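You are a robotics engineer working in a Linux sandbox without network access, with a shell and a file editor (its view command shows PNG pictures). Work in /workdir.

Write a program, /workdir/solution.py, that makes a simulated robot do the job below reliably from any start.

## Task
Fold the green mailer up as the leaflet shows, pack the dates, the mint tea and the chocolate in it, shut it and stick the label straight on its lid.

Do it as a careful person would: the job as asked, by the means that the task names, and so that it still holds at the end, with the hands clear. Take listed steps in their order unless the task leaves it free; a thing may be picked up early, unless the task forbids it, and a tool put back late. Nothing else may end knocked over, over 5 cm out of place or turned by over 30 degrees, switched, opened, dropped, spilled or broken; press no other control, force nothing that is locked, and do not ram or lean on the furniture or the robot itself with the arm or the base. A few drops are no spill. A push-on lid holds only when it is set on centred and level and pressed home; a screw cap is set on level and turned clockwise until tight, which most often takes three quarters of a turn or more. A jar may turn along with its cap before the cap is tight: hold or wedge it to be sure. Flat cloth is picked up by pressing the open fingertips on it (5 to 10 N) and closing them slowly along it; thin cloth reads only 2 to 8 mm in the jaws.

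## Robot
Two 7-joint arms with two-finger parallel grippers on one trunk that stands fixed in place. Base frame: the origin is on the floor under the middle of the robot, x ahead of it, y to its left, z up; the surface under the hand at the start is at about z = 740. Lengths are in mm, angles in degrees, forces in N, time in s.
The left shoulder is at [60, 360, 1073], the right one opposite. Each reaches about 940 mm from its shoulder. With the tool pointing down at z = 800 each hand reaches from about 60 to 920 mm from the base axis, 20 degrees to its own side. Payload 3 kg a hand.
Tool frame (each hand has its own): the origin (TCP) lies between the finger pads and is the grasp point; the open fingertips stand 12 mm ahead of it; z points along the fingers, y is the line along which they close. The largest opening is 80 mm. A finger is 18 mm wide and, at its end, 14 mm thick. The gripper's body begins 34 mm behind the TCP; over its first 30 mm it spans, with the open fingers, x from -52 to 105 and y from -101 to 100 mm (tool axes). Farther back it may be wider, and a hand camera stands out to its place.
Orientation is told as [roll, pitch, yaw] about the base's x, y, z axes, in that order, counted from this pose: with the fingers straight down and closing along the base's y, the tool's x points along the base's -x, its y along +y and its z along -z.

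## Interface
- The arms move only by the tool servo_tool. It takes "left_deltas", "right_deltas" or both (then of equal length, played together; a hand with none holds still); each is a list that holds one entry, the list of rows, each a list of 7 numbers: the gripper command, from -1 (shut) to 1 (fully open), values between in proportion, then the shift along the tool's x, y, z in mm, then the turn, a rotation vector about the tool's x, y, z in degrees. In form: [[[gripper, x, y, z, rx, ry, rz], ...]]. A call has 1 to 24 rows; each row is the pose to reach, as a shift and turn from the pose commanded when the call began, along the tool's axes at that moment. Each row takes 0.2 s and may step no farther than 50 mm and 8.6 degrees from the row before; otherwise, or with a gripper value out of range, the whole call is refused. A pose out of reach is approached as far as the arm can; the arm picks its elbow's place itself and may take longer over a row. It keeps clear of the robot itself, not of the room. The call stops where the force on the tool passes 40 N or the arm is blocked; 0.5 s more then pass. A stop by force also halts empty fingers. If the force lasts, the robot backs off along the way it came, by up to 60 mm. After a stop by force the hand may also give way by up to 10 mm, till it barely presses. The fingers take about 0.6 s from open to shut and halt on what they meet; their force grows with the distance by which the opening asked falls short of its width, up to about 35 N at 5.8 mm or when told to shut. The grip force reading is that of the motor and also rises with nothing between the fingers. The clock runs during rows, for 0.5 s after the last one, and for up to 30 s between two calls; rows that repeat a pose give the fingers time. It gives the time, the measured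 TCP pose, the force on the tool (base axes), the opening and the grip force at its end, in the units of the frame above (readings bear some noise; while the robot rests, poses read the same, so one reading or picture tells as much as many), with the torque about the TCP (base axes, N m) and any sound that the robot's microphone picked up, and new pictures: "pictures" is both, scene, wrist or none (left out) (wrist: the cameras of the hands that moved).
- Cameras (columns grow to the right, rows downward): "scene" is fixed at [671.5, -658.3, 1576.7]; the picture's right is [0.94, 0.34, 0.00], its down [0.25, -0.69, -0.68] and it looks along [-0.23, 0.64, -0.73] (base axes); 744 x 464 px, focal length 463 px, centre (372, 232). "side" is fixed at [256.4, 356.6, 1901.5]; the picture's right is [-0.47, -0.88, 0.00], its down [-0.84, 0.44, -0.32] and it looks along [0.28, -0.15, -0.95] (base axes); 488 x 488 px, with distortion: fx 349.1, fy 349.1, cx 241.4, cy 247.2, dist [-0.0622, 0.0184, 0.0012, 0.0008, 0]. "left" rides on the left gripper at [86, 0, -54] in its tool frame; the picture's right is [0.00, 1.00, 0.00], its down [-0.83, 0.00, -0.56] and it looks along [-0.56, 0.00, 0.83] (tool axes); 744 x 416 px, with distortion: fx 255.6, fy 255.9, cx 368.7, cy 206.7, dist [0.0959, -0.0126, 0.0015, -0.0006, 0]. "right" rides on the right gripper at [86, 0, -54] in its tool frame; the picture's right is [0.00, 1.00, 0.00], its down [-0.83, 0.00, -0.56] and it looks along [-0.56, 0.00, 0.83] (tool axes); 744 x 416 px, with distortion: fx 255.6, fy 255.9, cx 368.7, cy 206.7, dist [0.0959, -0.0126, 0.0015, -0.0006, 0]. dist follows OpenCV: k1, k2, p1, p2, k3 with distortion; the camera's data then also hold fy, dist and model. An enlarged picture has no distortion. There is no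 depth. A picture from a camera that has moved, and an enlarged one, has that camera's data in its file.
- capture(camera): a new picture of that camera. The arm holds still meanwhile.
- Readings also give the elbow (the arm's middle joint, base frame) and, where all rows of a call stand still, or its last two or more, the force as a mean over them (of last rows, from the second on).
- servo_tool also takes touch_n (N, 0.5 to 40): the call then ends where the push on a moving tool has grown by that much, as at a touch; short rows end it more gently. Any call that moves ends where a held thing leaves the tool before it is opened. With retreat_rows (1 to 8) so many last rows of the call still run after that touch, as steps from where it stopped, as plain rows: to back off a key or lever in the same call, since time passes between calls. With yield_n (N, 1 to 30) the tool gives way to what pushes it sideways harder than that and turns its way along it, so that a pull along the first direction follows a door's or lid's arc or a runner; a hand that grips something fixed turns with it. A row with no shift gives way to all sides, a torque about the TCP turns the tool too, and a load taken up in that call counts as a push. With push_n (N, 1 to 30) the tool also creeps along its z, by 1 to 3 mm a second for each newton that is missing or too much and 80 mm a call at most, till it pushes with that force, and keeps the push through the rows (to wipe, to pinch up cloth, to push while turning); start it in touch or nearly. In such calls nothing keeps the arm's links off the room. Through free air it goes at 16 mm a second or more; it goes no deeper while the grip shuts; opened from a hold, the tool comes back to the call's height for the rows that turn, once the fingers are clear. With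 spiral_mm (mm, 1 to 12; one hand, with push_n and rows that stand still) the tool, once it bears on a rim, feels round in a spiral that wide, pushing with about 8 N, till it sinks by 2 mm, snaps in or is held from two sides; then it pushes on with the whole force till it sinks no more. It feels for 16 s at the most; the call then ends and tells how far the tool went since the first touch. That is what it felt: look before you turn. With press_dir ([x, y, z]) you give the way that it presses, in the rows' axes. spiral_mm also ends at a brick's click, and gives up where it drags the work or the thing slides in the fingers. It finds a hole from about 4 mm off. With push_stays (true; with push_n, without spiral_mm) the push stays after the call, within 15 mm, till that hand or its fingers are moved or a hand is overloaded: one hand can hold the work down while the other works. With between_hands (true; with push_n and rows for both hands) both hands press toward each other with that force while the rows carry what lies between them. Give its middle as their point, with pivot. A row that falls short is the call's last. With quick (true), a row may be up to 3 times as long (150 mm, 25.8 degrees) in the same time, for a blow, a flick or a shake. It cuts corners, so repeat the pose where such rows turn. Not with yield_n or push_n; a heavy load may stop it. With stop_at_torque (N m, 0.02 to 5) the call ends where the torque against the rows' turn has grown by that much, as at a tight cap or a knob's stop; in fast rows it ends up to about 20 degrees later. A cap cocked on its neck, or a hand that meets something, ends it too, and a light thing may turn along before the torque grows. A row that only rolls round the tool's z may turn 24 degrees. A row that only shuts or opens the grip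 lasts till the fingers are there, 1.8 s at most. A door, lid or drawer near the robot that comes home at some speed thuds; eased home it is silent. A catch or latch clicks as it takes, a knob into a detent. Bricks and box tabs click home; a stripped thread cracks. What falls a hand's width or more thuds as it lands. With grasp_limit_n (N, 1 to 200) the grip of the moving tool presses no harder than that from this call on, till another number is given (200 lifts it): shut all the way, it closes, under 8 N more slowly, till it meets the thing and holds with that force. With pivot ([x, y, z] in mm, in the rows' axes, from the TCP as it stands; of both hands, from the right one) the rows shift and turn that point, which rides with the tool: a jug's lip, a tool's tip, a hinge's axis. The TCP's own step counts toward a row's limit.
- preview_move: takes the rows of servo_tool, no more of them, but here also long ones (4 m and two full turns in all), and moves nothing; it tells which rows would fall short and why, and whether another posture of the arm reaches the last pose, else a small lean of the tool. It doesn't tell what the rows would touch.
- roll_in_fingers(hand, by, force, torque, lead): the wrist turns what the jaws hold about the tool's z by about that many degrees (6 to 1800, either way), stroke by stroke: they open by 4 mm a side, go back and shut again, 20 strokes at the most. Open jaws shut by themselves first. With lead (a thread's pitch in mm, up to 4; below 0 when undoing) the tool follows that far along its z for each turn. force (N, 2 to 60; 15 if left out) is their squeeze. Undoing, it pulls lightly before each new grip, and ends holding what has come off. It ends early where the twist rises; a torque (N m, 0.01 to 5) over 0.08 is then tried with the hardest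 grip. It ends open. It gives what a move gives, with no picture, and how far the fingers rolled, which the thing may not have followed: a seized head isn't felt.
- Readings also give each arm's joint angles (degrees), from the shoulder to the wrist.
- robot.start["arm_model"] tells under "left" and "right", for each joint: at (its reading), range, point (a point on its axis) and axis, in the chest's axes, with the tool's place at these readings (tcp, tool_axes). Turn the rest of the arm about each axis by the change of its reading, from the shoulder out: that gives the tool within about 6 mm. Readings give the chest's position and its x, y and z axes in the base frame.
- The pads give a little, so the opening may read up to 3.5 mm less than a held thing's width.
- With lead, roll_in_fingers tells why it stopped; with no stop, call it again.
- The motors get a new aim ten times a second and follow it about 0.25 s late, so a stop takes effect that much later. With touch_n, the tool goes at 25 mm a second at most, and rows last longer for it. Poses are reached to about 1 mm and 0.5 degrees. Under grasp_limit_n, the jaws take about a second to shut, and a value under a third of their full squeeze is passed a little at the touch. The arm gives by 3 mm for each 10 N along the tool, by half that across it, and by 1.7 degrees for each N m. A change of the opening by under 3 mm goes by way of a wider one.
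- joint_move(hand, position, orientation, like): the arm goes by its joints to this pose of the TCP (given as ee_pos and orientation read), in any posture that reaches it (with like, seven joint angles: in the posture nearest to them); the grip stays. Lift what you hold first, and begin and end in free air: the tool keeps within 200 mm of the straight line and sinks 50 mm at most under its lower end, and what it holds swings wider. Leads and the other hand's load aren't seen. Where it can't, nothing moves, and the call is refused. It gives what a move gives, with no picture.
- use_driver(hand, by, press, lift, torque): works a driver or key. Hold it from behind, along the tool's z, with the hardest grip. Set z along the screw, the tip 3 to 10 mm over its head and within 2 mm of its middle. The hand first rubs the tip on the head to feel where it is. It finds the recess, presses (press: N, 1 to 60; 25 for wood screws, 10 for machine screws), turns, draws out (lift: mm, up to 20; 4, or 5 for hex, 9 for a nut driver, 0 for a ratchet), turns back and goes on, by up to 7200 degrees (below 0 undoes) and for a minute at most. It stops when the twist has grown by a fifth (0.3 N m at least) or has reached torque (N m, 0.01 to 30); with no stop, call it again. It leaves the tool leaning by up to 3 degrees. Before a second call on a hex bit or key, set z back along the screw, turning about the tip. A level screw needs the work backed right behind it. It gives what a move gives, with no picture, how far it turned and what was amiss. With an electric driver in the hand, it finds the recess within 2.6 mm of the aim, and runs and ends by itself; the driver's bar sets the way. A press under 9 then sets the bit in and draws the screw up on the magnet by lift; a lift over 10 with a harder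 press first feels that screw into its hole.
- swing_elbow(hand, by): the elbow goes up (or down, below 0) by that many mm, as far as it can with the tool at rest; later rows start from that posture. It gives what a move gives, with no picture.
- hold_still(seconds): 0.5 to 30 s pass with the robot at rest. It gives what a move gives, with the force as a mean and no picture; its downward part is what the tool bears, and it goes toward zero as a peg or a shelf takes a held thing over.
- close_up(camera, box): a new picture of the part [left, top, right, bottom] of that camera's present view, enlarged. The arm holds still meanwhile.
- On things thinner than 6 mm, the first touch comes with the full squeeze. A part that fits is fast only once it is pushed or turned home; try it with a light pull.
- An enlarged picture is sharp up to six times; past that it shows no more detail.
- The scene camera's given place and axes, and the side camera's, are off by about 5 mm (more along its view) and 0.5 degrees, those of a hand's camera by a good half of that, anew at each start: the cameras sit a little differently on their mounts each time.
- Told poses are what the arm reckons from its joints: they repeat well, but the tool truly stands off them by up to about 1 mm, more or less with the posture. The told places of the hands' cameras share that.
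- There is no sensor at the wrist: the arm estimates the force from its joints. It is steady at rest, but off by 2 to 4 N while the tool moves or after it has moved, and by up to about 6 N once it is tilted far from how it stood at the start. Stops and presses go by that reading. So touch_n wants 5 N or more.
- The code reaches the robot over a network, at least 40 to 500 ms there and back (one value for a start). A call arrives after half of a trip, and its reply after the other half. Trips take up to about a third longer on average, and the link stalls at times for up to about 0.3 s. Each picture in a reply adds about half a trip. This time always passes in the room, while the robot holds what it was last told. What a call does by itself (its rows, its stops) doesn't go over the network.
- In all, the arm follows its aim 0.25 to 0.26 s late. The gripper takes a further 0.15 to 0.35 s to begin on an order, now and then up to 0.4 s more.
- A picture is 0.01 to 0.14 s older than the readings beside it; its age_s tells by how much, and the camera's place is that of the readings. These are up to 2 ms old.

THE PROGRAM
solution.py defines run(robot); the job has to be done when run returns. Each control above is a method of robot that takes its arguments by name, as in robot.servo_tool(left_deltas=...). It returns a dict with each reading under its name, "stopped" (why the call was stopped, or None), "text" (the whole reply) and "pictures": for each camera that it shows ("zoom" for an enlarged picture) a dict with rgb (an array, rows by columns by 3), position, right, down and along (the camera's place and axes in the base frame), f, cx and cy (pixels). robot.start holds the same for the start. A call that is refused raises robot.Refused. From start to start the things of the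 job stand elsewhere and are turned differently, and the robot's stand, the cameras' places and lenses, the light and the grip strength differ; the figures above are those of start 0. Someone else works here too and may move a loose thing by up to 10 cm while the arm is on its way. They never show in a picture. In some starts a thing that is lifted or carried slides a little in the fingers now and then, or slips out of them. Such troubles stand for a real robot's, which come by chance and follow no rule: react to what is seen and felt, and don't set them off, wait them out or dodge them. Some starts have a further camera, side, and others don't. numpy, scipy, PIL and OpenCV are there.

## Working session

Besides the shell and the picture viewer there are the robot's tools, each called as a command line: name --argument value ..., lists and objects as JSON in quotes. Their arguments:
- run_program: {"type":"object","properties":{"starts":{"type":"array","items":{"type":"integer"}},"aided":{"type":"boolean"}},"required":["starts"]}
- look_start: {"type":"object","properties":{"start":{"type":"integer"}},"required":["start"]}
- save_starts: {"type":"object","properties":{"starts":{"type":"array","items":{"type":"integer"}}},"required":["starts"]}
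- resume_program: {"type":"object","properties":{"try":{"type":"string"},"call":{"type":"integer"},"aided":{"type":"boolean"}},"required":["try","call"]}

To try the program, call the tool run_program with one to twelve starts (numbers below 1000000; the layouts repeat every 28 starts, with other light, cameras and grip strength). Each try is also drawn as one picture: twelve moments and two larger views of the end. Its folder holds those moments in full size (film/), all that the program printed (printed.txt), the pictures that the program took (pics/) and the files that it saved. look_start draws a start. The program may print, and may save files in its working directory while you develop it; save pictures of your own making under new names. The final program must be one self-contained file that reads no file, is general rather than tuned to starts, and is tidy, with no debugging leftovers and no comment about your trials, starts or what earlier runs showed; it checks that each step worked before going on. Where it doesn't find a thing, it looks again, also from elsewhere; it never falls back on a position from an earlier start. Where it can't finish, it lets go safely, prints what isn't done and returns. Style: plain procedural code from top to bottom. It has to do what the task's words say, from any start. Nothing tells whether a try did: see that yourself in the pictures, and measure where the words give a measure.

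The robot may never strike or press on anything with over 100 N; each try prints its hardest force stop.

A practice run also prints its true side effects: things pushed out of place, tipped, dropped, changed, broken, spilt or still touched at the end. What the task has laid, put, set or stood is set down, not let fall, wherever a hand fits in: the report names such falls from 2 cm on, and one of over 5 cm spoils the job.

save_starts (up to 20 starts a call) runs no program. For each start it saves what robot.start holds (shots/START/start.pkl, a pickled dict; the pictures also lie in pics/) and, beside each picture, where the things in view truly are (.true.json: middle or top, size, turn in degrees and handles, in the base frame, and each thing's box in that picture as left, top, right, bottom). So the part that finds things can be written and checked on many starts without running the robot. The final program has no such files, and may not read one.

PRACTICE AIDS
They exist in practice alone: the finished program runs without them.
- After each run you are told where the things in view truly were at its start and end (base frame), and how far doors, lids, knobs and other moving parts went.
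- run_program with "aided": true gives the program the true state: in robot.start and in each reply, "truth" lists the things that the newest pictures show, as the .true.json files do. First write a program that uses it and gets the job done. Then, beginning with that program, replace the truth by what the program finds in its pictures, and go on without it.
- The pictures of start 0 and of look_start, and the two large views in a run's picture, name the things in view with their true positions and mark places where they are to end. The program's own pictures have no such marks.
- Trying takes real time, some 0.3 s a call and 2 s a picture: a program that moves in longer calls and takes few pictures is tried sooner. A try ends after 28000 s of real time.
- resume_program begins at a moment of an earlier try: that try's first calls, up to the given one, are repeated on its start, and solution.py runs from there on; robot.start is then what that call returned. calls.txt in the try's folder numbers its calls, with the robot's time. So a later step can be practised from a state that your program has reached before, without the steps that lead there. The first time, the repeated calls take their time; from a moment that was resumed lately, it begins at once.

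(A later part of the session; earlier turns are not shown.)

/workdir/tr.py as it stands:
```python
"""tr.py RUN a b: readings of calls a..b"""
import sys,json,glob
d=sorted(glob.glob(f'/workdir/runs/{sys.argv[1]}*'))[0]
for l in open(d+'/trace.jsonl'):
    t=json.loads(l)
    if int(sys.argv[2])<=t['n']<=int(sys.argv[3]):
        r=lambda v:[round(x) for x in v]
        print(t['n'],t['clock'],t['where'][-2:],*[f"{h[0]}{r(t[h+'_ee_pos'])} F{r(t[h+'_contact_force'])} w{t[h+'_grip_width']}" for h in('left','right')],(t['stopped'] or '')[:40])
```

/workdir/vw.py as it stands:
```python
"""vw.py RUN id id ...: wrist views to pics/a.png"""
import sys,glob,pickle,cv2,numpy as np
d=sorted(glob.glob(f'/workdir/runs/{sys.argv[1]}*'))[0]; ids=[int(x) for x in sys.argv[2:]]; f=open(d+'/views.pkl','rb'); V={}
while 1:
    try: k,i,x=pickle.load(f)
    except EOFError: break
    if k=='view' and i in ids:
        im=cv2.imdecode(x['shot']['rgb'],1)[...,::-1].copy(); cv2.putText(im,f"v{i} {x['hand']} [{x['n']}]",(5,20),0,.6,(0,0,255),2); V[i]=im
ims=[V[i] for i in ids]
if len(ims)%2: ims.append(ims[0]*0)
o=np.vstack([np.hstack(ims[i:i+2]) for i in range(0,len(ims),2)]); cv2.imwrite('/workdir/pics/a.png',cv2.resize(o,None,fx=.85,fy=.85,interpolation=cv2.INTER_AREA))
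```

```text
truly, at the end (base frame, mm): green mailer middle [454.0, -3.0, 741.0], turned -85.0 degrees; dates middle [459.0, 0.0, 751.0], turned -85.0 degrees; green mailer inside top [458.0, -3.0, 743.0], turned -85.0 degrees; mint tea middle [458.0, -2.0, 767.0], turned -85.0 degrees; chocolate middle [457.0, -2.0, 783.0], turned -85.0 degrees; label middle [452.0, -18.0, 814.0], turned -87.0 degrees; green mailer right wall top middle [463.0, -103.0, 814.0], turned to 94.3 degrees (shut 90.0, open 0.0); green mailer left wall top middle [445.0, 97.0, 815.0], turned to 83.5 degrees (shut 90.0, open 0.0); green mailer right outer wall middle [463.0, -106.0, 778.0], turned to 89.7 degrees (shut 90.0, open 0.0); green mailer left outer wall middle [444.0, 100.0, 778.0], turned to 89.7 degrees (shut 90.0, open 0.0); green mailer right front ear middle [431.0, -106.0, 778.0], turned to 89.4 degrees (shut 90.0, open 0.0); green mailer right lid wing middle [464.0, -92.0, 785.0], turned to 94.7 degrees (shut 90.0, open 0.0); green mailer left front ear middle [413.0, 94.0, 778.0], turned to 89.4 degrees (shut 90.0, open 0.0); green mailer right inner wall middle [462.0, -99.0, 778.0], turned to 85.1 degrees (shut 90.0, open 0.0); green mailer left lid wing middle [448.0, 86.0, 786.0], turned to 95.3 degrees (shut 90.0, open 0.0); green mailer left inner wall middle [445.0, 93.0, 780.0], turned to 95.9 degrees (shut 90.0, open 0.0)
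truly, parts that move: green mailer right outer wall turns from 90 (shut) to 0 (open) degrees: -0 at the start, -0 to 90.4 on the way, 89.7 at the end; green mailer right wall top turns from 90 (shut) to 0 (open) degrees: 0 at the start, 0 to 94.6 on the way, 94.3 at the end; green mailer right back ear turns from 90 (shut) to 0 (open) degrees: 0 at the start, -27.3 to 145.6 on the way, 89.5 at the end; green mailer right front ear turns from 90 (shut) to 0 (open) degrees: -0 at the start, -19.8 to 149.2 on the way, 89.4 at the end; green mailer right inner wall turns from 90 (shut) to 0 (open) degrees: 0 at the start, 0 to 112.1 on the way, 85.1 at the end; green mailer back wall turns from 90 (shut) to 0 (open) degrees: -0 at the start, -0 to 147.6 on the way, 91.1 at the end; green mailer front wall turns from 90 (shut) to 0 (open) degrees: -0 at the start, -0 to 145.3 on the way, 84.8 at the end; green mailer right lid wing turns from 90 (shut) to 0 (open) degrees: 0 at the start, 0 to 162 on the way, 94.7 at the end

start 739159: the program ran to its end; ended at 1194 s after 514 calls; force stops 0; side effects: none; picture: runs/080_start739159/film.png
truly, at the start (base frame, mm): green mailer middle [561.0, 7.0, 741.0], turned -66.0 degrees; dates middle [596.0, 366.0, 757.0], turned -89.0 degrees; green mailer inside top [564.0, 8.0, 743.0], turned -66.0 degrees; mint tea middle [511.0, 365.0, 757.0], turned -89.0 degrees; chocolate middle [426.0, 364.0, 757.0], turned -89.0 degrees; label middle [480.0, -450.0, 815.0], turned -71.0 degrees; beige work board middle [511.0, 365.0, 744.0], turned -89.0 degrees; green mailer right front ear middle [532.0, -141.0, 741.0], turned to -0.0 degrees (shut 90.0, open 0.0); green mailer right outer wall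 middle [618.0, -121.0, 741.0], turned to -0.0 degrees (shut 90.0, open 0.0); green mailer right wall top middle [634.0, -158.0, 741.0], turned to 0.0 degrees (shut 90.0, open 0.0); green mailer right inner wall middle [650.0, -193.0, 741.0], turned to 0.0 degrees (shut 90.0, open 0.0); green mailer right back ear middle [690.0, -70.0, 741.0], turned to 0.0 degrees (shut 90.0, open 0.0); green mailer left inner wall middle [472.0, 206.0, 741.0], turned to 0.0 degrees (shut 90.0, open 0.0); green mailer front wall middle [481.0, -29.0, 741.0], turned to -0.0 degrees (shut 90.0, open 0.0); green mailer left wall top middle [487.0, 171.0, 741.0], turned to 0.0 degrees (shut 90.0, open 0.0); green mailer left lid wing middle [671.0, 186.0, 741.0], turned to 0.0 degrees (shut 90.0, open 0.0)
truly, at the end (base frame, mm): green mailer middle [537.0, 28.0, 741.0], turned -75.0 degrees; dates middle [540.0, 33.0, 751.0], turned -74.0 degrees; green mailer inside top [541.0, 29.0, 743.0], turned -75.0 degrees; mint tea middle [541.0, 29.0, 767.0], turned -75.0 degrees; chocolate middle [541.0, 29.0, 783.0], turned -74.0 degrees; label middle [540.0, 11.0, 814.0], turned -75.0 degrees; green mailer right wall top middle [564.0, -68.0, 814.0], turned to 93.9 degrees (shut 90.0, open 0.0); green mailer left wall top middle [510.0, 125.0, 815.0], turned to 84.6 degrees (shut 90.0, open 0.0); green mailer right outer wall middle [565.0, -72.0, 778.0], turned to 89.7 degrees (shut 90.0, open 0.0); green mailer left outer wall middle [509.0, 128.0, 778.0], turned to 89.7 degrees (shut 90.0, open 0.0); green mailer right front ear middle [533.0, -77.0, 778.0], turned to 89.4 degrees (shut 90.0, open 0.0); green mailer right lid wing middle [563.0, -58.0, 785.0], turned to 94.0 degrees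 (shut 90.0, open 0.0); green mailer left front ear middle [479.0, 116.0, 778.0], turned to 89.4 degrees (shut 90.0, open 0.0); green mailer right inner wall middle [563.0, -65.0, 778.0], turned to 85.5 degrees (shut 90.0, open 0.0); green mailer left lid wing middle [515.0, 115.0, 785.0], turned to 94.7 degrees (shut 90.0, open 0.0); green mailer left inner wall middle [511.0, 121.0, 780.0], turned to 94.8 degrees (shut 90.0, open 0.0)
truly, parts that move: green mailer right front ear turns from 90 (shut) to 0 (open) degrees: -0 at the start, -16.4 to 149.8 on the way, 89.4 at the end; green mailer right outer wall turns from 90 (shut) to 0 (open) degrees: -0 at the start, -0 to 90.4 on the way, 89.7 at the end; green mailer right wall top turns from 90 (shut) to 0 (open) degrees: 0 at the start, 0 to 94.8 on the way, 93.9 at the end; green mailer right inner wall turns from 90 (shut) to 0 (open) degrees: 0 at the start, 0 to 109.6 on the way, 85.5 at the end; green mailer right back ear turns from 90 (shut) to 0 (open) degrees: 0 at the start, -27.8 to 146.3 on the way, 89.5 at the end; green mailer left inner wall turns from 90 (shut) to 0 (open) degrees: 0 at the start, -0.1 to 111.7 on the way, 94.8 at the end; green mailer front wall turns from 90 (shut) to 0 (open) degrees: -0 at the start, -0 to 143.9 on the way, 84.6 at the end; green mailer left wall top turns from 90 (shut) to 0 (open) degrees: 0 at the start, -0.6 to 92 on the way, 84.6 at the end

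start 690412: the program ran to its end; ended at 1330 s after 606 calls; force stops 1, the hardest at 40 N; side effects: none; picture: runs/080_start690412/film.png
truly, at the start (base frame, mm): green mailer middle [602.0, -81.0, 741.0], turned -118.0 degrees; dates middle [564.0, 394.0, 757.0], turned 4.0 degrees; green mailer inside top [606.0, -83.0, 743.0], turned -118.0 degrees; mint tea middle [569.0, 310.0, 757.0], turned 4.0 degrees; chocolate middle [574.0, 225.0, 757.0], turned 4.0 degrees; label middle [571.0, -457.0, 815.0], turned -123.0 degrees; beige work board middle [569.0, 310.0, 744.0], turned 4.0 degrees; green mailer left front ear middle [582.0, 67.0, 741.0], turned to -0.0 degrees (shut 90.0, open 0.0); green mailer right front ear middle [469.0, -150.0, 741.0], turned to -0.0 degrees (shut 90.0, open 0.0); green mailer right outer wall middle [537.0, -205.0, 741.0], turned to -0.0 degrees (shut 90.0, open 0.0); green mailer right wall top middle [519.0, -241.0, 741.0], turned to 0.0 degrees (shut 90.0, open 0.0); green mailer right inner wall middle [501.0, -275.0, 741.0], turned to 0.0 degrees (shut 90.0, open 0.0); green mailer front wall middle [524.0, -41.0, 741.0], turned to -0.0 degrees (shut 90.0, open 0.0); green mailer right back ear middle [622.0, -230.0, 741.0], turned to 0.0 degrees (shut 90.0, open 0.0); green mailer left wall top middle [685.0, 78.0, 741.0], turned to 0.0 degrees (shut 90.0, open 0.0); green mailer left inner wall middle [703.0, 112.0, 741.0], turned to 0.0 degrees (shut 90.0, open 0.0)
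truly, at the end (base frame, mm): green mailer middle [481.0, -110.0, 741.0], turned -87.0 degrees; green mailer inside top [485.0, -109.0, 743.0], turned -87.0 degrees; chocolate middle [486.0, -110.0, 783.0], turned -87.0 degrees; label middle [480.0, -127.0, 814.0], turned -88.0 degrees; green mailer right wall top middle [486.0, -210.0, 814.0], turned to 94.4 degrees (shut 90.0, open 0.0); green mailer left wall top middle [477.0, -10.0, 815.0], turned to 85.0 degrees (shut 90.0, open 0.0); green mailer right outer wall middle [486.0, -213.0, 778.0], turned to 89.7 degrees (shut 90.0, open 0.0); green mailer left outer wall middle [477.0, -6.0, 778.0], turned to 89.6 degrees (shut 90.0, open 0.0); green mailer right front ear middle [454.0, -211.0, 778.0], turned to 89.4 degrees (shut 90.0, open 0.0); green mailer right lid wing middle [488.0, -199.0, 786.0], turned to 95.4 degrees (shut 90.0, open 0.0); green mailer left front ear middle [445.0, -11.0, 778.0], turned to 89.4 degrees (shut 90.0, open 0.0); green mailer right inner wall middle [486.0, -206.0, 778.0], turned to 85.0 degrees (shut 90.0, open 0.0); green mailer left lid wing middle [480.0, -19.0, 785.0], turned to 93.8 degrees (shut 90.0, open 0.0); green mailer left inner wall middle [477.0, -13.0, 779.0], turned to 94.4 degrees (shut 90.0, open 0.0); green mailer left back ear middle [505.0, -8.0, 776.0], turned to 89.5 degrees (shut 90.0, open 0.0); green mailer lid middle [482.0, -110.0, 812.0], turned to 91.6 degrees (shut 90.0, open 0.0)
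truly, parts that move: green mailer left front ear turns from 90 (shut) to 0 (open) degrees: -0 at the start, -18.6 to 147 on the way, 89.4 at the end; green mailer right front ear turns from 90 (shut) to 0 (open) degrees: -0 at the start, -18.6 to 149.8 on the way, 89.4 at the end; green mailer right outer wall turns from 90 (shut) to 0 (open) degrees: -0 at the start, -0 to 90.4 on the way, 89.7 at the end; green mailer right wall top turns from 90 (shut) to 0 (open) degrees: 0 at the start, -0.1 to 94.9 on the way, 94.4 at the end; green mailer right inner wall turns from 90 (shut) to 0 (open) degrees: 0 at the start, -0.1 to 112.9 on the way, 85 at the end; green mailer front wall turns from 90 (shut) to 0 (open) degrees: -0 at the start, -0 to 144.8 on the way, 84.8 at the end; green mailer right back ear turns from 90 (shut) to 0 (open) degrees: 0 at the start, -27.8 to 150.2 on the way, 89.5 at the end; green mailer left wall top turns from 90 (shut) to 0 (open) degrees: 0 at the start, -0.6 to 89.7 on the way, 85 at the end

start 48429: the program ran to its end; ended at 1189 s after 575 calls; force stops 0; side effects: none; picture: runs/080_start48429/film.png
truly, at the start (base frame, mm): green mailer middle [548.0, 129.0, 741.0], turned -78.0 degrees; dates middle [692.0, 506.0, 757.0], turned -91.0 degrees; green mailer inside top [552.0, 130.0, 743.0], turned -78.0 degrees; mint tea middle [607.0, 508.0, 757.0], turned -91.0 degrees; chocolate middle [522.0, 510.0, 757.0], turned -91.0 degrees; label middle [533.0, -280.0, 815.0], turned -104.0 degrees; green mailer right front ear middle [490.0, -9.0, 741.0], turned to -0.0 degrees (shut 90.0, open 0.0); green mailer front wall middle [462.0, 110.0, 741.0], turned to -0.0 degrees (shut 90.0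, open 0.0); green mailer right outer wall middle [578.0, -8.0, 741.0], turned to -0.0 degrees (shut 90.0, open 0.0); green mailer right wall top middle [587.0, -47.0, 741.0], turned to 0.0 degrees (shut 90.0, open 0.0); green mailer left inner wall middle [502.0, 343.0, 741.0], turned to 0.0 degrees (shut 90.0, open 0.0); green mailer right inner wall middle [595.0, -85.0, 741.0], turned to 0.0 degrees (shut 90.0, open 0.0); green mailer right back ear middle [659.0, 28.0, 741.0], turned to 0.0 degrees (shut 90.0, open 0.0); green mailer left wall top middle [510.0, 305.0, 741.0], turned to 0.0 degrees (shut 90.0, open 0.0); beige work board middle [607.0, 508.0, 744.0], turned -91.0 degrees; green mailer back wall middle [634.0, 148.0, 741.0], turned to -0.0 degrees (shut 90.0, open 0.0)
truly, at the end (base frame, mm): green mailer middle [490.0, 35.0, 741.0], turned -92.0 degrees; dates middle [494.0, 38.0, 751.0], turned -91.0 degrees; green mailer inside top [494.0, 35.0, 743.0], turned -92.0 degrees; mint tea middle [494.0, 36.0, 767.0], turned -91.0 degrees; label middle [489.0, 20.0, 814.0], turned -93.0 degrees; green mailer right wall top middle [487.0, -65.0, 814.0], turned to 94.3 degrees (shut 90.0, open 0.0); green mailer left wall top middle [492.0, 135.0, 815.0], turned to 86.1 degrees (shut 90.0, open 0.0); green mailer right outer wall middle [487.0, -69.0, 778.0], turned to 89.7 degrees (shut 90.0, open 0.0); green mailer left outer wall middle [492.0, 138.0, 778.0], turned to 89.6 degrees (shut 90.0, open 0.0); green mailer right front ear middle [455.0, -64.0, 778.0], turned to 89.4 degrees (shut 90.0, open 0.0); green mailer left front ear middle [460.0, 136.0, 778.0], turned to 89.4 degrees (shut 90.0, open 0.0); green mailer right lid wing middle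 [490.0, -55.0, 785.0], turned to 94.5 degrees (shut 90.0, open 0.0); green mailer left lid wing middle [495.0, 125.0, 785.0], turned to 93.4 degrees (shut 90.0, open 0.0); green mailer right inner wall middle [487.0, -61.0, 778.0], turned to 85.1 degrees (shut 90.0, open 0.0); green mailer left inner wall middle [492.0, 131.0, 779.0], turned to 93.3 degrees (shut 90.0, open 0.0); green mailer right back ear middle [515.0, -66.0, 776.0], turned to 89.5 degrees (shut 90.0, open 0.0)
truly, parts that move: green mailer right front ear turns from 90 (shut) to 0 (open) degrees: -0 at the start, -15.8 to 145.8 on the way, 89.4 at the end; green mailer front wall turns from 90 (shut) to 0 (open) degrees: -0 at the start, -0 to 143.7 on the way, 84.8 at the end; green mailer right outer wall turns from 90 (shut) to 0 (open) degrees: -0 at the start, -0 to 90.4 on the way, 89.7 at the end; green mailer right wall top turns from 90 (shut) to 0 (open) degrees: 0 at the start, 0 to 95.1 on the way, 94.3 at the end; green mailer left inner wall turns from 90 (shut) to 0 (open) degrees: 0 at the start, -0.1 to 109 on the way, 93.3 at the end; green mailer right inner wall turns from 90 (shut) to 0 (open) degrees: 0 at the start, 0 to 112 on the way, 85.1 at the end; green mailer right back ear turns from 90 (shut) to 0 (open) degrees: 0 at the start, -26.9 to 151.5 on the way, 89.5 at the end; green mailer left wall top turns from 90 (shut) to 0 (open) degrees: 0 at the start, -0.6 to 90.4 on the way, 86.1 at the end

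start 706207: the program ran to its end; ended at 1252 s after 599 calls; force stops 0; side effects: none; picture: runs/080_start706207/film.png
truly, at the start (base frame, mm): green mailer middle [559.0, 16.0, 741.0], turned -66.0 degrees; dates middle [624.0, 380.0, 757.0], turned 151.0 degrees; green mailer inside top [562.0, 18.0, 743.0], turned -66.0 degrees; mint tea middle [665.0, 455.0, 757.0], turned 151.0 degrees; chocolate middle [707.0, 529.0, 757.0], turned 151.0 degrees; label middle [650.0, -407.0, 815.0], turned -76.0 degrees; green mailer left inner wall middle [468.0, 215.0, 741.0], turned to 0.0 degrees (shut 90.0, open 0.0); green mailer front wall middle [479.0, -20.0, 741.0], turned to -0.0 degrees (shut 90.0, open 0.0); green mailer right front ear middle [531.0, -131.0, 741.0], turned to -0.0 degrees (shut 90.0, open 0.0); green mailer left wall top middle [484.0, 180.0, 741.0], turned to 0.0 degrees (shut 90.0, open 0.0); green mailer right outer wall middle [616.0, -111.0, 741.0], turned to -0.0 degrees (shut 90.0, open 0.0); green mailer left outer wall middle [501.0, 144.0, 741.0], turned to -0.0 degrees (shut 90.0, open 0.0); green mailer left front ear middle [429.0, 92.0, 741.0], turned to -0.0 degrees (shut 90.0, open 0.0); green mailer right wall top middle [633.0, -148.0, 741.0], turned to 0.0 degrees (shut 90.0, open 0.0); green mailer left back ear middle [586.0, 164.0, 741.0], turned to 0.0 degrees (shut 90.0, open 0.0); green mailer back wall middle [639.0, 53.0, 741.0], turned to -0.0 degrees (shut 90.0, open 0.0)
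truly, at the end (base frame, mm): green mailer middle [527.0, 49.0, 741.0], turned -90.0 degrees; dates middle [531.0, 46.0, 751.0], turned 90.0 degrees; green mailer inside top [531.0, 49.0, 743.0], turned -90.0 degrees; mint tea middle [533.0, 50.0, 767.0], turned 90.0 degrees; chocolate middle [529.0, 48.0, 783.0], turned 90.0 degrees; label middle [528.0, 36.0, 814.0], turned -91.0 degrees; green mailer left wall top middle [527.0, 149.0, 815.0], turned to 84.7 degrees (shut 90.0, open 0.0); green mailer right wall top middle [527.0, -51.0, 814.0], turned to 93.7 degrees (shut 90.0, open 0.0); green mailer right outer wall middle [527.0, -54.0, 778.0], turned to 89.6 degrees (shut 90.0, open 0.0); green mailer left outer wall middle [527.0, 153.0, 778.0], turned to 89.6 degrees (shut 90.0, open 0.0); green mailer left front ear middle [495.0, 149.0, 779.0], turned to 89.4 degrees (shut 90.0, open 0.0); green mailer right front ear middle [495.0, -51.0, 779.0], turned to 89.4 degrees (shut 90.0, open 0.0); green mailer right lid wing middle [530.0, -41.0, 785.0], turned to 93.7 degrees (shut 90.0, open 0.0); green mailer left lid wing middle [530.0, 139.0, 786.0], turned to 95.1 degrees (shut 90.0, open 0.0); green mailer left inner wall middle [527.0, 146.0, 780.0], turned to 94.7 degrees (shut 90.0, open 0.0); green mailer right inner wall middle [527.0, -47.0, 778.0], turned to 85.8 degrees (shut 90.0, open 0.0)
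truly, parts that move: green mailer left inner wall turns from 90 (shut) to 0 (open) degrees: 0 at the start, -0.2 to 111 on the way, 94.7 at the end; green mailer front wall turns from 90 (shut) to 0 (open) degrees: -0 at the start, -0 to 144.5 on the way, 84.6 at the end; green mailer right front ear turns from 90 (shut) to 0 (open) degrees: -0 at the start, -17.7 to 151.9 on the way, 89.4 at the end; green mailer left wall top turns from 90 (shut) to 0 (open) degrees: 0 at the start, -0.6 to 92.5 on the way, 84.7 at the end; green mailer right outer wall turns from 90 (shut) to 0 (open) degrees: -0 at the start, -0 to 90.4 on the way, 89.6 at the end; green mailer left outer wall turns from 90 (shut) to 0 (open) degrees: -0 at the start, -0 to 90.3 on the way, 89.6 at the end; green mailer left front ear turns from 90 (shut) to 0 (open) degrees: -0 at the start, -17.7 to 148.2 on the way, 89.4 at the end; green mailer right wall top turns from 90 (shut) to 0 (open) degrees: 0 at the start, 0 to 93.8 on the way, 93.7 at the end

start 406553: the program ran to its end; ended at 1210 s after 550 calls; force stops 0; side effects: none; picture: runs/080_start406553/film.png
truly, at the start (base frame, mm): green mailer middle [571.0, 132.0, 741.0], turned 127.0 degrees; dates middle [627.0, 370.0, 757.0], turned -166.0 degrees; green mailer inside top [568.0, 129.0, 743.0], turned 127.0 degrees; mint tea middle [607.0, 453.0, 757.0], turned -166.0 degrees; chocolate middle [587.0, 535.0, 757.0], turned -166.0 degrees; label middle [519.0, -329.0, 815.0], turned -100.0 degrees; green mailer left lid wing middle [503.0, -67.0, 741.0], turned to 0.0 degrees (shut 90.0, open 0.0); green mailer lid middle [431.0, 27.0, 741.0], turned to -0.0 degrees (shut 90.0, open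 0.0); green mailer left back ear middle [575.0, -19.0, 741.0], turned to 0.0 degrees (shut 90.0, open 0.0); green mailer tuck flap middle [365.0, -22.0, 741.0], turned to -0.0 degrees (shut 90.0, open 0.0); green mailer back wall middle [501.0, 79.0, 741.0], turned to -0.0 degrees (shut 90.0, open 0.0); green mailer left outer wall middle [655.0, 19.0, 741.0], turned to -0.0 degrees (shut 90.0, open 0.0); green mailer right inner wall middle [441.0, 307.0, 741.0], turned to 0.0 degrees (shut 90.0, open 0.0); green mailer left wall top middle [679.0, -13.0, 741.0], turned to 0.0 degrees (shut 90.0, open 0.0); green mailer right lid wing middle [361.0, 123.0, 741.0], turned to 0.0 degrees (shut 90.0, open 0.0); green mailer left inner wall middle [702.0, -44.0, 741.0], turned to 0.0 degrees (shut 90.0, open 0.0)
truly, at the end (base frame, mm): green mailer middle [533.0, 5.0, 741.0], turned -75.0 degrees; dates middle [536.0, 11.0, 751.0], turned 105.0 degrees; green mailer inside top [537.0, 6.0, 743.0], turned -75.0 degrees; mint tea middle [537.0, 7.0, 767.0], turned 105.0 degrees; chocolate middle [538.0, 7.0, 783.0], turned 105.0 degrees; label middle [534.0, -9.0, 814.0], turned -76.0 degrees; green mailer right wall top middle [558.0, -92.0, 814.0], turned to 94.5 degrees (shut 90.0, open 0.0); green mailer left wall top middle [508.0, 102.0, 815.0], turned to 85.3 degrees (shut 90.0, open 0.0); green mailer right outer wall middle [559.0, -95.0, 778.0], turned to 89.7 degrees (shut 90.0, open 0.0); green mailer left outer wall middle [507.0, 105.0, 778.0], turned to 89.6 degrees (shut 90.0, open 0.0); green mailer right front ear middle [527.0, -100.0, 778.0], turned to 89.4 degrees (shut 90.0, open 0.0); green mailer right lid wing middle [558.0, -81.0, 785.0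], turned to 94.8 degrees (shut 90.0, open 0.0); green mailer left front ear middle [477.0, 94.0, 778.0], turned to 89.4 degrees (shut 90.0, open 0.0); green mailer right inner wall middle [557.0, -88.0, 778.0], turned to 84.9 degrees (shut 90.0, open 0.0); green mailer left lid wing middle [513.0, 93.0, 785.0], turned to 94.0 degrees (shut 90.0, open 0.0); green mailer left inner wall middle [509.0, 99.0, 779.0], turned to 94.1 degrees (shut 90.0, open 0.0)
truly, parts that move: green mailer left lid wing turns from 90 (shut) to 0 (open) degrees: 0 at the start, -4 to 162.1 on the way, 94 at the end; green mailer lid turns from 90 (shut) to 0 (open) degrees: -0 at the start, -93.8 to 93.2 on the way, 91.6 at the end; green mailer left back ear turns from 90 (shut) to 0 (open) degrees: 0 at the start, -27.8 to 147.8 on the way, 89.5 at the end; green mailer tuck flap turns from 90 (shut) to 0 (open) degrees: -0 at the start, -0 to 99.3 on the way, 87.9 at the end; green mailer back wall turns from 90 (shut) to 0 (open) degrees: -0 at the start, -0 to 148 on the way, 91.1 at the end; green mailer left outer wall turns from 90 (shut) to 0 (open) degrees: -0 at the start, -0 to 90.3 on the way, 89.6 at the end; green mailer right inner wall turns from 90 (shut) to 0 (open) degrees: 0 at the start, 0 to 107.7 on the way, 84.9 at the end; green mailer left wall top turns from 90 (shut) to 0 (open) degrees: 0 at the start, -0.6 to 90.6 on the way, 85.3 at the end

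start 102614: the program ran to its end; ended at 1409 s after 603 calls; force stops 1, the hardest at 40 N; side effects: parcel label is still touched; picture: runs/080_start102614/film.png
truly, at the start (base frame, mm): green mailer middle [608.0, -91.0, 741.0], turned -107.0 degrees; dates middle [492.0, 386.0, 757.0], turned 58.0 degrees; green mailer inside top [612.0, -92.0, 743.0], turned -107.0 degrees; mint tea middle [564.0, 342.0, 757.0], turned 58.0 degrees; chocolate middle [636.0, 297.0, 757.0], turned 58.0 degrees; label middle [527.0, -460.0, 815.0], turned -69.0 degrees; beige work board middle [564.0, 342.0, 744.0], turned 58.0 degrees; green mailer right back ear middle [654.0, -234.0, 741.0], turned to 0.0 degrees (shut 90.0, open 0.0); green mailer right outer wall middle [567.0, -225.0, 741.0], turned to -0.0 degrees (shut 90.0, open 0.0); green mailer right wall top middle [555.0, -263.0, 741.0], turned to 0.0 degrees (shut 90.0, open 0.0); green mailer right inner wall middle [543.0, -300.0, 741.0], turned to 0.0 degrees (shut 90.0, open 0.0); green mailer right lid wing middle [739.0, -256.0, 741.0], turned to 0.0 degrees (shut 90.0, open 0.0); label feeder middle [572.0, -443.0, 777.0], turned -69.0 degrees; green mailer right front ear middle [489.0, -183.0, 741.0], turned to -0.0 degrees (shut 90.0, open 0.0); green mailer back wall middle [693.0, -117.0, 741.0], turned to -0.0 degrees (shut 90.0, open 0.0); green mailer lid middle [775.0, -143.0, 741.0], turned to -0.0 degrees (shut 90.0, open 0.0)
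truly, at the end (base frame, mm): green mailer middle [495.0, -39.0, 741.0], turned -93.0 degrees; dates middle [500.0, -43.0, 751.0], turned -93.0 degrees; green mailer inside top [499.0, -39.0, 743.0], turned -93.0 degrees; mint tea middle [499.0, -38.0, 766.0], turned -93.0 degrees; chocolate middle [499.0, -37.0, 782.0], turned 87.0 degrees; label middle [463.0, -233.0, 911.0], turned -51.0 degrees; green mailer left wall top middle [500.0, 61.0, 815.0], turned to 86.2 degrees (shut 90.0, open 0.0); green mailer right wall top middle [490.0, -139.0, 814.0], turned to 94.7 degrees (shut 90.0, open 0.0); green mailer left outer wall middle [500.0, 65.0, 778.0], turned to 89.6 degrees (shut 90.0, open 0.0); green mailer right outer wall middle [489.0, -142.0, 778.0], turned to 89.6 degrees (shut 90.0, open 0.0); green mailer right front ear middle [458.0, -137.0, 778.0], turned to 89.4 degrees (shut 90.0, open 0.0); green mailer left front ear middle [468.0, 63.0, 778.0], turned to 89.4 degrees (shut 90.0, open 0.0); green mailer left lid wing middle [503.0, 51.0, 785.0], turned to 93.2 degrees (shut 90.0, open 0.0); green mailer left inner wall middle [500.0, 57.0, 779.0], turned to 93.2 degrees (shut 90.0, open 0.0); green mailer right lid wing middle [494.0, -128.0, 786.0], turned to 95.3 degrees (shut 90.0, open 0.0); green mailer right inner wall middle [490.0, -135.0, 778.0], turned to 84.7 degrees (shut 90.0, open 0.0)
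truly, parts that move: green mailer right back ear turns from 90 (shut) to 0 (open) degrees: 0 at the start, -27.8 to 149.3 on the way, 89.5 at the end; green mailer right outer wall turns from 90 (shut) to 0 (open) degrees: -0 at the start, -0 to 90.3 on the way, 89.6 at the end; green mailer right wall top turns from 90 (shut) to 0 (open) degrees: 0 at the start, -0.1 to 95 on the way, 94.7 at the end; green mailer right inner wall turns from 90 (shut) to 0 (open) degrees: 0 at the start, -0.1 to 112.2 on the way, 84.7 at the end; green mailer right lid wing turns from 90 (shut) to 0 (open) degrees: 0 at the start, 0 to 162.8 on the way, 95.3 at the end; green mailer right front ear turns from 90 (shut) to 0 (open) degrees: -0 at the start, -17.3 to 147.9 on the way, 89.4 at the end; green mailer back wall turns from 90 (shut) to 0 (open) degrees: -0 at the start, -0 to 148.1 on the way, 90.3 at the end; green mailer lid turns from 90 (shut) to 0 (open) degrees: -0 at the start, -94.7 to 92.4 on the way, 92.3 at the end
```

```bash
cd /workdir; for d in runs/080*; do echo == $d; grep "Setback\|MODE\|HEMM\|SLID\|HOOK\|DROP\|FORCE\|Not done\|thud" $d/log.txt | cut -c1-150; done; sed -n '/^#22/,$p' runs/080_start102614/log.txt | cut -c1-170 | head -24
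```

```text
== runs/080_start102614
  ![24] ['raise_front_wall:967', 'lift_by_edge:941'] stopped in row 12 (right hand): FORCE at 40 N
Setback in raising the front wall: stopped in row 12 (right hand): FORCE at 40 N
MODE 1
HEMMED [-32.  20.   0.]
Setback in packing the dates: stopped in row 9 (left hand): the held thing left the tool
Setback in packing the chocolate: stopped in row 11 (left hand): the held thing left the tool
Setback in sticking the label on: the label is not where it should be
Setback in sticking the label on: the label is not where it should be
Setback in sticking the label on: the label is not where it should be
Setback in sticking the label on: the label is not where it should be
Not done: sticking the label on; pressing the labe
== runs/080_start406553
MODE 2
SLID [536.   9.  14.] 0
== runs/080_start455264
  ![25] ['raise_front_wall:967', 'lift_by_edge:941'] stopped in row 12 (right hand): FORCE at 40 N
Setback in raising the front wall: stopped in row 12 (right hand): FORCE at 40 N
MODE 0
DROP mint tea -5 178 ([-6.0, 144.0, 45.0], -89, 48)
Setback in packing the mint tea: dropped
  ![448] ['pack:1419', 'take_good:1730', 'take_good:1355', 'feel:226'] stopped in row 17 (left hand): FORCE at 40 N
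DROP mint tea 0 110 ([-0.0, 66.0, 59.0], -90, 39)
Setback in packing the mint tea: dropped
  heard[495] ['pack:1420'] thud
Setback in packing the chocolate: stopped in row 7 (left hand): the held thing left the tool
== runs/080_start48429
MODE 1
HEMMED [38. -0.  0.]
== runs/080_start500976
  ![26] ['raise_front_wall:967', 'lift_by_edge:941'] stopped in row 11 (right hand): FORCE at 40 N
Setback in raising the front wall: stopped in row 11 (right hand): FORCE at 40 N
SLID [542.  11.  16.] 0
MODE 3
== runs/080_start672825
  ![26] ['raise_front_wall:967', 'lift_by_edge:942'] stopped in row 2 (right hand): FORCE at 40 N
Setback in raising the front wall: stopped in row 2 (right hand): FORCE at 40 N
  ![188] ['roll_side_wall:1196', 'curl_side_flap:1150'] stopped in row 14 (right hand): FORCE at 40 N
Setback in rolling the left wall in: stopped in row 3 (left hand): the held thing left the tool
MODE 2
SLID [564. -68.  19.] 8
== runs/080_start680047
MODE 0
DROP mint tea -5 178 ([-5.0, 143.0, 45.0], 90, 47)
Setback in packing the mint tea: dropped
DROP mint tea 0 110 ([-0.0, 62.0, 58.0], 90, 37)
Setback in packing the mint tea: dropped
== runs/080_start690412
  ![25] ['raise_front_wall:967', 'lift_by_edge:941'] stopped in row 12 (right hand): FORCE at 40 N
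Setback in raising the front wall: stopped in row 12 (right hand): FORCE at 40 N
MODE 0
DROP mint tea -5 178 ([-6.0, 145.0, 45.0], -90, 47)
Setback in packing the mint tea: dropped
DROP mint tea 0 110 ([0.0, 63.0, 59.0], -90, 39)
Setback in packing the mint tea: dropped
== runs/080_start706207
MODE 0
Setback in packing the dates: stopped in row 11 (left hand): the held thing left the tool
DROP mint tea -5 178 ([-4.0, 141.0, 46.0], 90, 49)
Setback in packing the mint tea: dropped
DROP mint tea 0 110 ([-3.0, 60.0, 58.0], 89, 37)
Setback in packing the mint tea: dropped
== runs/080_start725677
  ![25] ['raise_front_wall:967', 'lift_by_edge:942'] stopped in row 2 (left hand): FORCE at 40 N
Setback in raising the front wall: stopped in row 2 (left hand): FORCE at 40 N
  ![46] ['raise_front_wall:967', 'lift_by_edge:942'] stopped in row 2 (left hand): FORCE at 40 N
Setback in raising the front wall: stopped in row 2 (left hand): FORCE at 40 N
  ![65] ['raise_front_wall:967', 'lift_by_edge:941'] stopped in row 11 (left hand): FORCE at 40 N
Setback in raising the front wall: stopped in row 11 (left hand): FORCE at 40 N
SLID [523. -28.  21.] 8
MODE 3
== runs/080_start739159
MODE 2
SLID [540.  31.  16.] 0
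== runs/080_start774961
SLID [544.  12.  16.] 0
MODE 3
#22 [531] t=1251 sticking the label on
  [533] v139 q.91(321) (496,-39,-3) err(0.9,0.5,-0.1) RI=90/85
  label v140 [-0.9, -0.4, 0.4, -0.0, -0.0, 1.0] ('err', [0.3, 1.0, 0.4], np.float64(0.0))
  label v141 [-0.1, -0.9, 1.4, 0.0, -0.0, 0.0] ('err', [0.5, 0.1, 1.7], np.float64(0.0))
Setback in sticking the label on: the label is not where it should be
  [554] v144 q.90(298) (496,-38,-3) err(0.9,0.8,-0.1) RI=90/85
  [556] v146 q.91(307) (496,-38,-3) err(1.0,0.9,-0.1) RI=90/85
  label v147 [1.3, -1.0, -0.1, -0.0, 0.0, 3.4] ('err', [45.9, 14.9, -130.2], np.float64(-84.6))
Setback in sticking the label on: the label is not where it should be
  [570] v150 q.88(240) (496,-38,-3) err(0.8,0.5,-0.1) RI=90/85
  [572] v152 q.88(236) (496,-38,-3) err(0.8,0.5,-0.1) RI=90/85
  label v153 [0.5, 0.9, -0.0, 0.0, 0.0, 1.6] ('err', [46.2, 19.5, -132.1], np.float64(-84.4))
Setback in sticking the label on: the label is not where it should be
  ![585] ['clear_away:1713', 'clear_away:1609', 'let_go:789', 'park:770', 'raise_elbow:257'] ['right hand OOR: row 1']
  [588] v156 q.90(263) (496,-38,-3) err(0.9,0.7,-0.1) RI=90/85
  [590] v158 q.90(253) (496,-38,-3) err(0.9,0.7,-0.1) RI=90/85
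  label v159 [0.7, -1.7, -0.0, 0.0, 0.0, 2.8] ('err', [45.8, 23.4, -131.1], np.float64(3.8))
Setback in sticking the label on: the label is not where it should be
Not done: sticking the label on; pressing the labe
END t= 1408.3
```

```bash
cd /workdir; python3 vw.py 080_start102614 140 141 142 144; python3 tr.py 080_start102614 534 552 | cut -c1-170;  grep -h "^  label v" runs/080*/log.txt | awk '{print}' | cut -c1-120 | sed 's/np.float64//' | head -70
```

```text
534 1259.2 ['stick_label:1527'] l[573, 41, 920] F[-1, 0, -1] w79.5 r[463, -240, 915] F[0, 2, 0] w79.9 
535 1262.2 ['stick_label:1528', 'take_label:1497'] l[574, 42, 920] F[2, 2, -1] w79.5 r[550, -469, 957] F[0, 0, 1] w79.9 
537 1266.8 ['stick_label:1528', 'take_label:1507'] l[574, 42, 920] F[-3, 2, 0] w79.5 r[490, -541, 878] F[-1, 1, 2] w23.7 
539 1269.2 ['stick_label:1528', 'take_label:1509'] l[574, 42, 920] F[-1, 2, -1] w79.5 r[495, -532, 827] F[0, 1, 1] w23.7 
540 1271.7 ['stick_label:1528', 'take_label:1510'] l[574, 41, 920] F[2, 2, 0] w79.5 r[510, -500, 824] F[0, -1, 1] w23.7 
541 1275.9 ['stick_label:1528', 'take_label:1511'] l[574, 41, 920] F[-1, 0, 0] w79.5 r[509, -500, 848] F[0, 1, 1] w4.4 
542 1278.1 ['stick_label:1528', 'take_label:1512'] l[574, 41, 920] F[0, 1, 0] w79.5 r[508, -505, 908] F[0, 1, -1] w4.4 
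543 1283.8 ['stick_label:1529'] l[574, 41, 920] F[1, 1, -2] w79.5 r[493, -86, 882] F[2, 1, 1] w4.4 
544 1284.8 ['stick_label:1529'] l[574, 41, 920] F[1, 1, 0] w79.5 r[493, -86, 882] F[2, 1, 1] w4.4 
547 1287.3 ['clear_away:1609', 'let_go:783'] l[574, 41, 920] F[1, 1, 0] w79.5 r[493, -86, 882] F[1, 2, 0] w4.4 
548 1290.3 ['clear_away:1609', 'let_go:788'] l[600, 66, 1022] F[0, 0, -1] w79.5 r[493, -86, 882] F[2, 1, 0] w4.4 
549 1295.0 ['let_go:789', 'park:769'] l[483, 164, 921] F[0, 1, 3] w79.5 r[493, -86, 882] F[0, 0, 2] w4.4 
550 1296.6 ['clear_away:1609', 'let_go:783'] l[483, 164, 921] F[1, 1, 1] w79.5 r[493, -86, 882] F[0, 0, 3] w17.8 
551 1299.6 ['clear_away:1609', 'let_go:788'] l[483, 164, 921] F[1, -1, 1] w79.5 r[450, -144, 952] F[0, 1, 0] w17.8 
552 1303.1 ['let_go:789', 'park:769'] l[483, 164, 921] F[0, 1, 0] w79.5 r[462, -242, 922] F[0, 0, 0] w79.9 
  label v140 [-0.9, -0.4, 0.4, -0.0, -0.0, 1.0] ('err', [0.3, 1.0, 0.4], (0.0))
  label v141 [-0.1, -0.9, 1.4, 0.0, -0.0, 0.0] ('err', [0.5, 0.1, 1.7], (0.0))
  label v147 [1.3, -1.0, -0.1, -0.0, 0.0, 3.4] ('err', [45.9, 14.9, -130.2], (-84.6))
  label v153 [0.5, 0.9, -0.0, 0.0, 0.0, 1.6] ('err', [46.2, 19.5, -132.1], (-84.4))
  label v159 [0.7, -1.7, -0.0, 0.0, 0.0, 2.8] ('err', [45.8, 23.4, -131.1], (3.8))
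  label v127 [-0.4, 0.3, 0.7, 0.0, -0.0, -0.3] ('err', [0.4, 0.7, 0.7], (-0.3))
  label v128 [-0.1, -0.5, 0.8, 0.0, -0.0, 0.1] ('err', [0.3, 0.3, 1.5], (-0.2))
  label v129 [2.9, -2.0, 0.5, -1.8, -2.1, -2.9] ('err', [-1.5, -0.4, 0.3], (-3.8))
  label v133 [-1.4, 1.6, -2.3, 0.1, -3.3, -0.9] ('err', [-0.0, 0.2, 0.6], (-0.0))
  label v156 [-0.3, -0.5, 0.7, 0.0, -0.0, 0.1] ('err', [1.4, -1.1, 0.5], (0.1))
  label v157 [-0.2, -0.4, -0.6, 0.0, 0.0, 0.0] ('err', [1.1, -1.3, -0.1], (0.1))
  label v158 [0.1, 1.2, 0.5, -1.9, -1.8, -4.0] ('err', [0.9, 0.2, 1.4], (-5.2))
  label v162 [0.7, -4.0, -2.0, -0.3, -3.3, 0.6] ('err', [0.4, -1.3, 0.7], (-0.2))
  label v139 [-0.5, 0.1, 0.4, 0.0, -0.0, 0.1] ('err', [0.3, 0.9, 0.0], (0.1))
  label v140 [-0.1, -0.4, 0.8, 0.0, -0.0, 0.2] ('err', [0.1, 0.6, 0.8], (0.3))
  label v141 [3.5, -1.9, 0.4, -1.7, -3.2, -2.8] ('err', [-0.1, -1.1, -0.3], (-3.4))
  label v145 [-0.8, 0.4, -2.1, -0.1, -4.1, -1.3] ('err', [-0.5, -0.1, 0.7], (0.4))
  label v135 [-0.6, 0.7, 0.4, -0.0, -0.0, -0.1] ('err', [-0.6, 0.1, 0.1], (-0.1))
  label v136 [-0.0, -0.7, 1.5, 0.0, -0.0, -0.0] ('err', [-0.4, -0.5, 1.7], (-0.1))
  label v137 [3.4, -2.4, 0.4, -1.5, -2.7, -3.3] ('err', [-0.8, -2.4, 0.8], (-3.5))
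  label v141 [-2.4, -0.5, -1.8, 0.0, -3.3, -0.8] ('err', [-0.6, -0.2, 0.9], (0.7))
  label v139 [-1.2, -0.1, 0.3, 0.0, -0.0, -0.8] ('err', [0.8, -0.6, 0.4], (-0.8))
  label v140 [-0.1, 0.0, 1.0, 0.0, -0.0, -0.1] ('err', [0.6, -0.6, 1.4], (-0.8))
  label v141 [4.3, -1.6, 0.4, -1.9, -3.4, -1.9] ('err', [-0.3, -0.9, 0.5], (-1.8))
  label v145 [-1.9, 2.5, -1.6, -0.6, -3.3, -2.2] ('err', [0.2, 0.8, 1.4], (-0.2))
  label v129 [-0.8, -0.1, 0.2, -0.0, -0.0, 0.6] ('err', [-0.3, -0.2, -0.0], (-0.4))
  label v130 [-0.1, -1.5, 1.5, 0.0, -0.0, 0.1] ('err', [0.3, -1.5, 1.5], (-0.3))
  label v131 [3.7, 1.7, 0.4, -2.0, -2.7, -2.5] ('err', [-1.2, -1.6, 0.6], (-2.7))
  label v135 [0.3, -0.3, -1.7, -0.1, -3.8, -1.5] ('err', [-0.5, 0.1, 1.2], (-0.5))
  label v140 [-0.8, -0.3, 0.8, 0.0, -0.0, 0.6] ('err', [0.2, -0.7, 0.6], (-0.4))
  label v141 [-0.2, -0.3, 0.4, 0.0, -0.0, 0.1] ('err', [-0.1, -0.8, 1.0], (-0.3))
  label v142 [3.6, -0.1, 0.4, -1.8, -2.3, -3.8] ('err', [-0.8, -1.6, 1.6], (-4.9))
  label v146 [-2.0, -1.7, -2.1, -0.1, -3.3, -0.6] ('err', [-0.2, -0.7, 0.6], (0.5))
  label v140 [-0.2, 0.3, 0.8, -0.0, -0.0, 0.5] ('err', [0.7, 0.1, 0.8], (0.5))
  label v141 [-0.3, -0.4, 0.0, 0.0, 0.0, -0.1] ('err', [0.6, -0.4, 0.8], (0.4))
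  label v142 [3.8, -1.5, 0.5, -1.8, -2.6, -3.0] ('err', [0.3, 1.0, -0.2], (-3.7))
  label v146 [0.7, 2.0, -2.4, -0.0, -3.7, -1.2] ('err', [0.5, -0.1, 0.7], (-0.3))
  label v141 [0.0, -0.3, 0.7, -0.0, -0.0, 0.1] ('err', [0.3, -0.1, 0.7], (0.1))
  label v142 [-0.2, -0.4, 1.1, 0.0, -0.0, 0.1] ('err', [0.2, -0.5, 1.8], (0.2))
  label v143 [6.1, 0.7, 0.5, -1.6, -2.2, -3.1] ('err', [-0.3, -1.0, -0.2], (-3.8))
  label v147 [-2.5, -0.6, -2.0, 0.0, -3.2, -1.4] ('err', [-0.5, -0.7, 0.9], (0.7))
  label v119 [-0.6, 0.4, 0.5, -0.0, -0.0, -0.8] ('err', [0.3, 0.8, 0.5], (0.2))
  label v120 [-0.1, -0.8, 1.3, 0.0, -0.0, 0.2] ('err', [0.4, 0.1, 1.8], (0.3))
  label v121 [3.9, 0.7, 0.4, -1.7, -1.7, -4.1] ('err', [-0.5, -0.1, 1.3], (-5.7))
  label v125 [-1.1, -2.8, -2.3, -0.0, -3.7, -0.4] ('err', [-0.3, 0.1, 0.7], (0.6))
  label v117 [-0.2, -0.4, 0.4, 0.0, -0.0, -0.3] ('err', [-0.6, 0.5, 0.1], (-0.3))
  label v118 [-0.0, -0.2, 1.9, 0.0, -0.0, 0.3] ('err', [-0.7, 0.4, 2.0], (-0.0))
  label v119 [2.7, -2.5, 0.3, -1.4, -3.7, -1.8] ('err', [-1.4, -0.9, 0.6], (-1.4))
  label v123 [-0.7, -0.3, -2.3, -0.2, -4.4, -2.1] ('err', [-0.9, 0.8, 0.8], (0.1))
```

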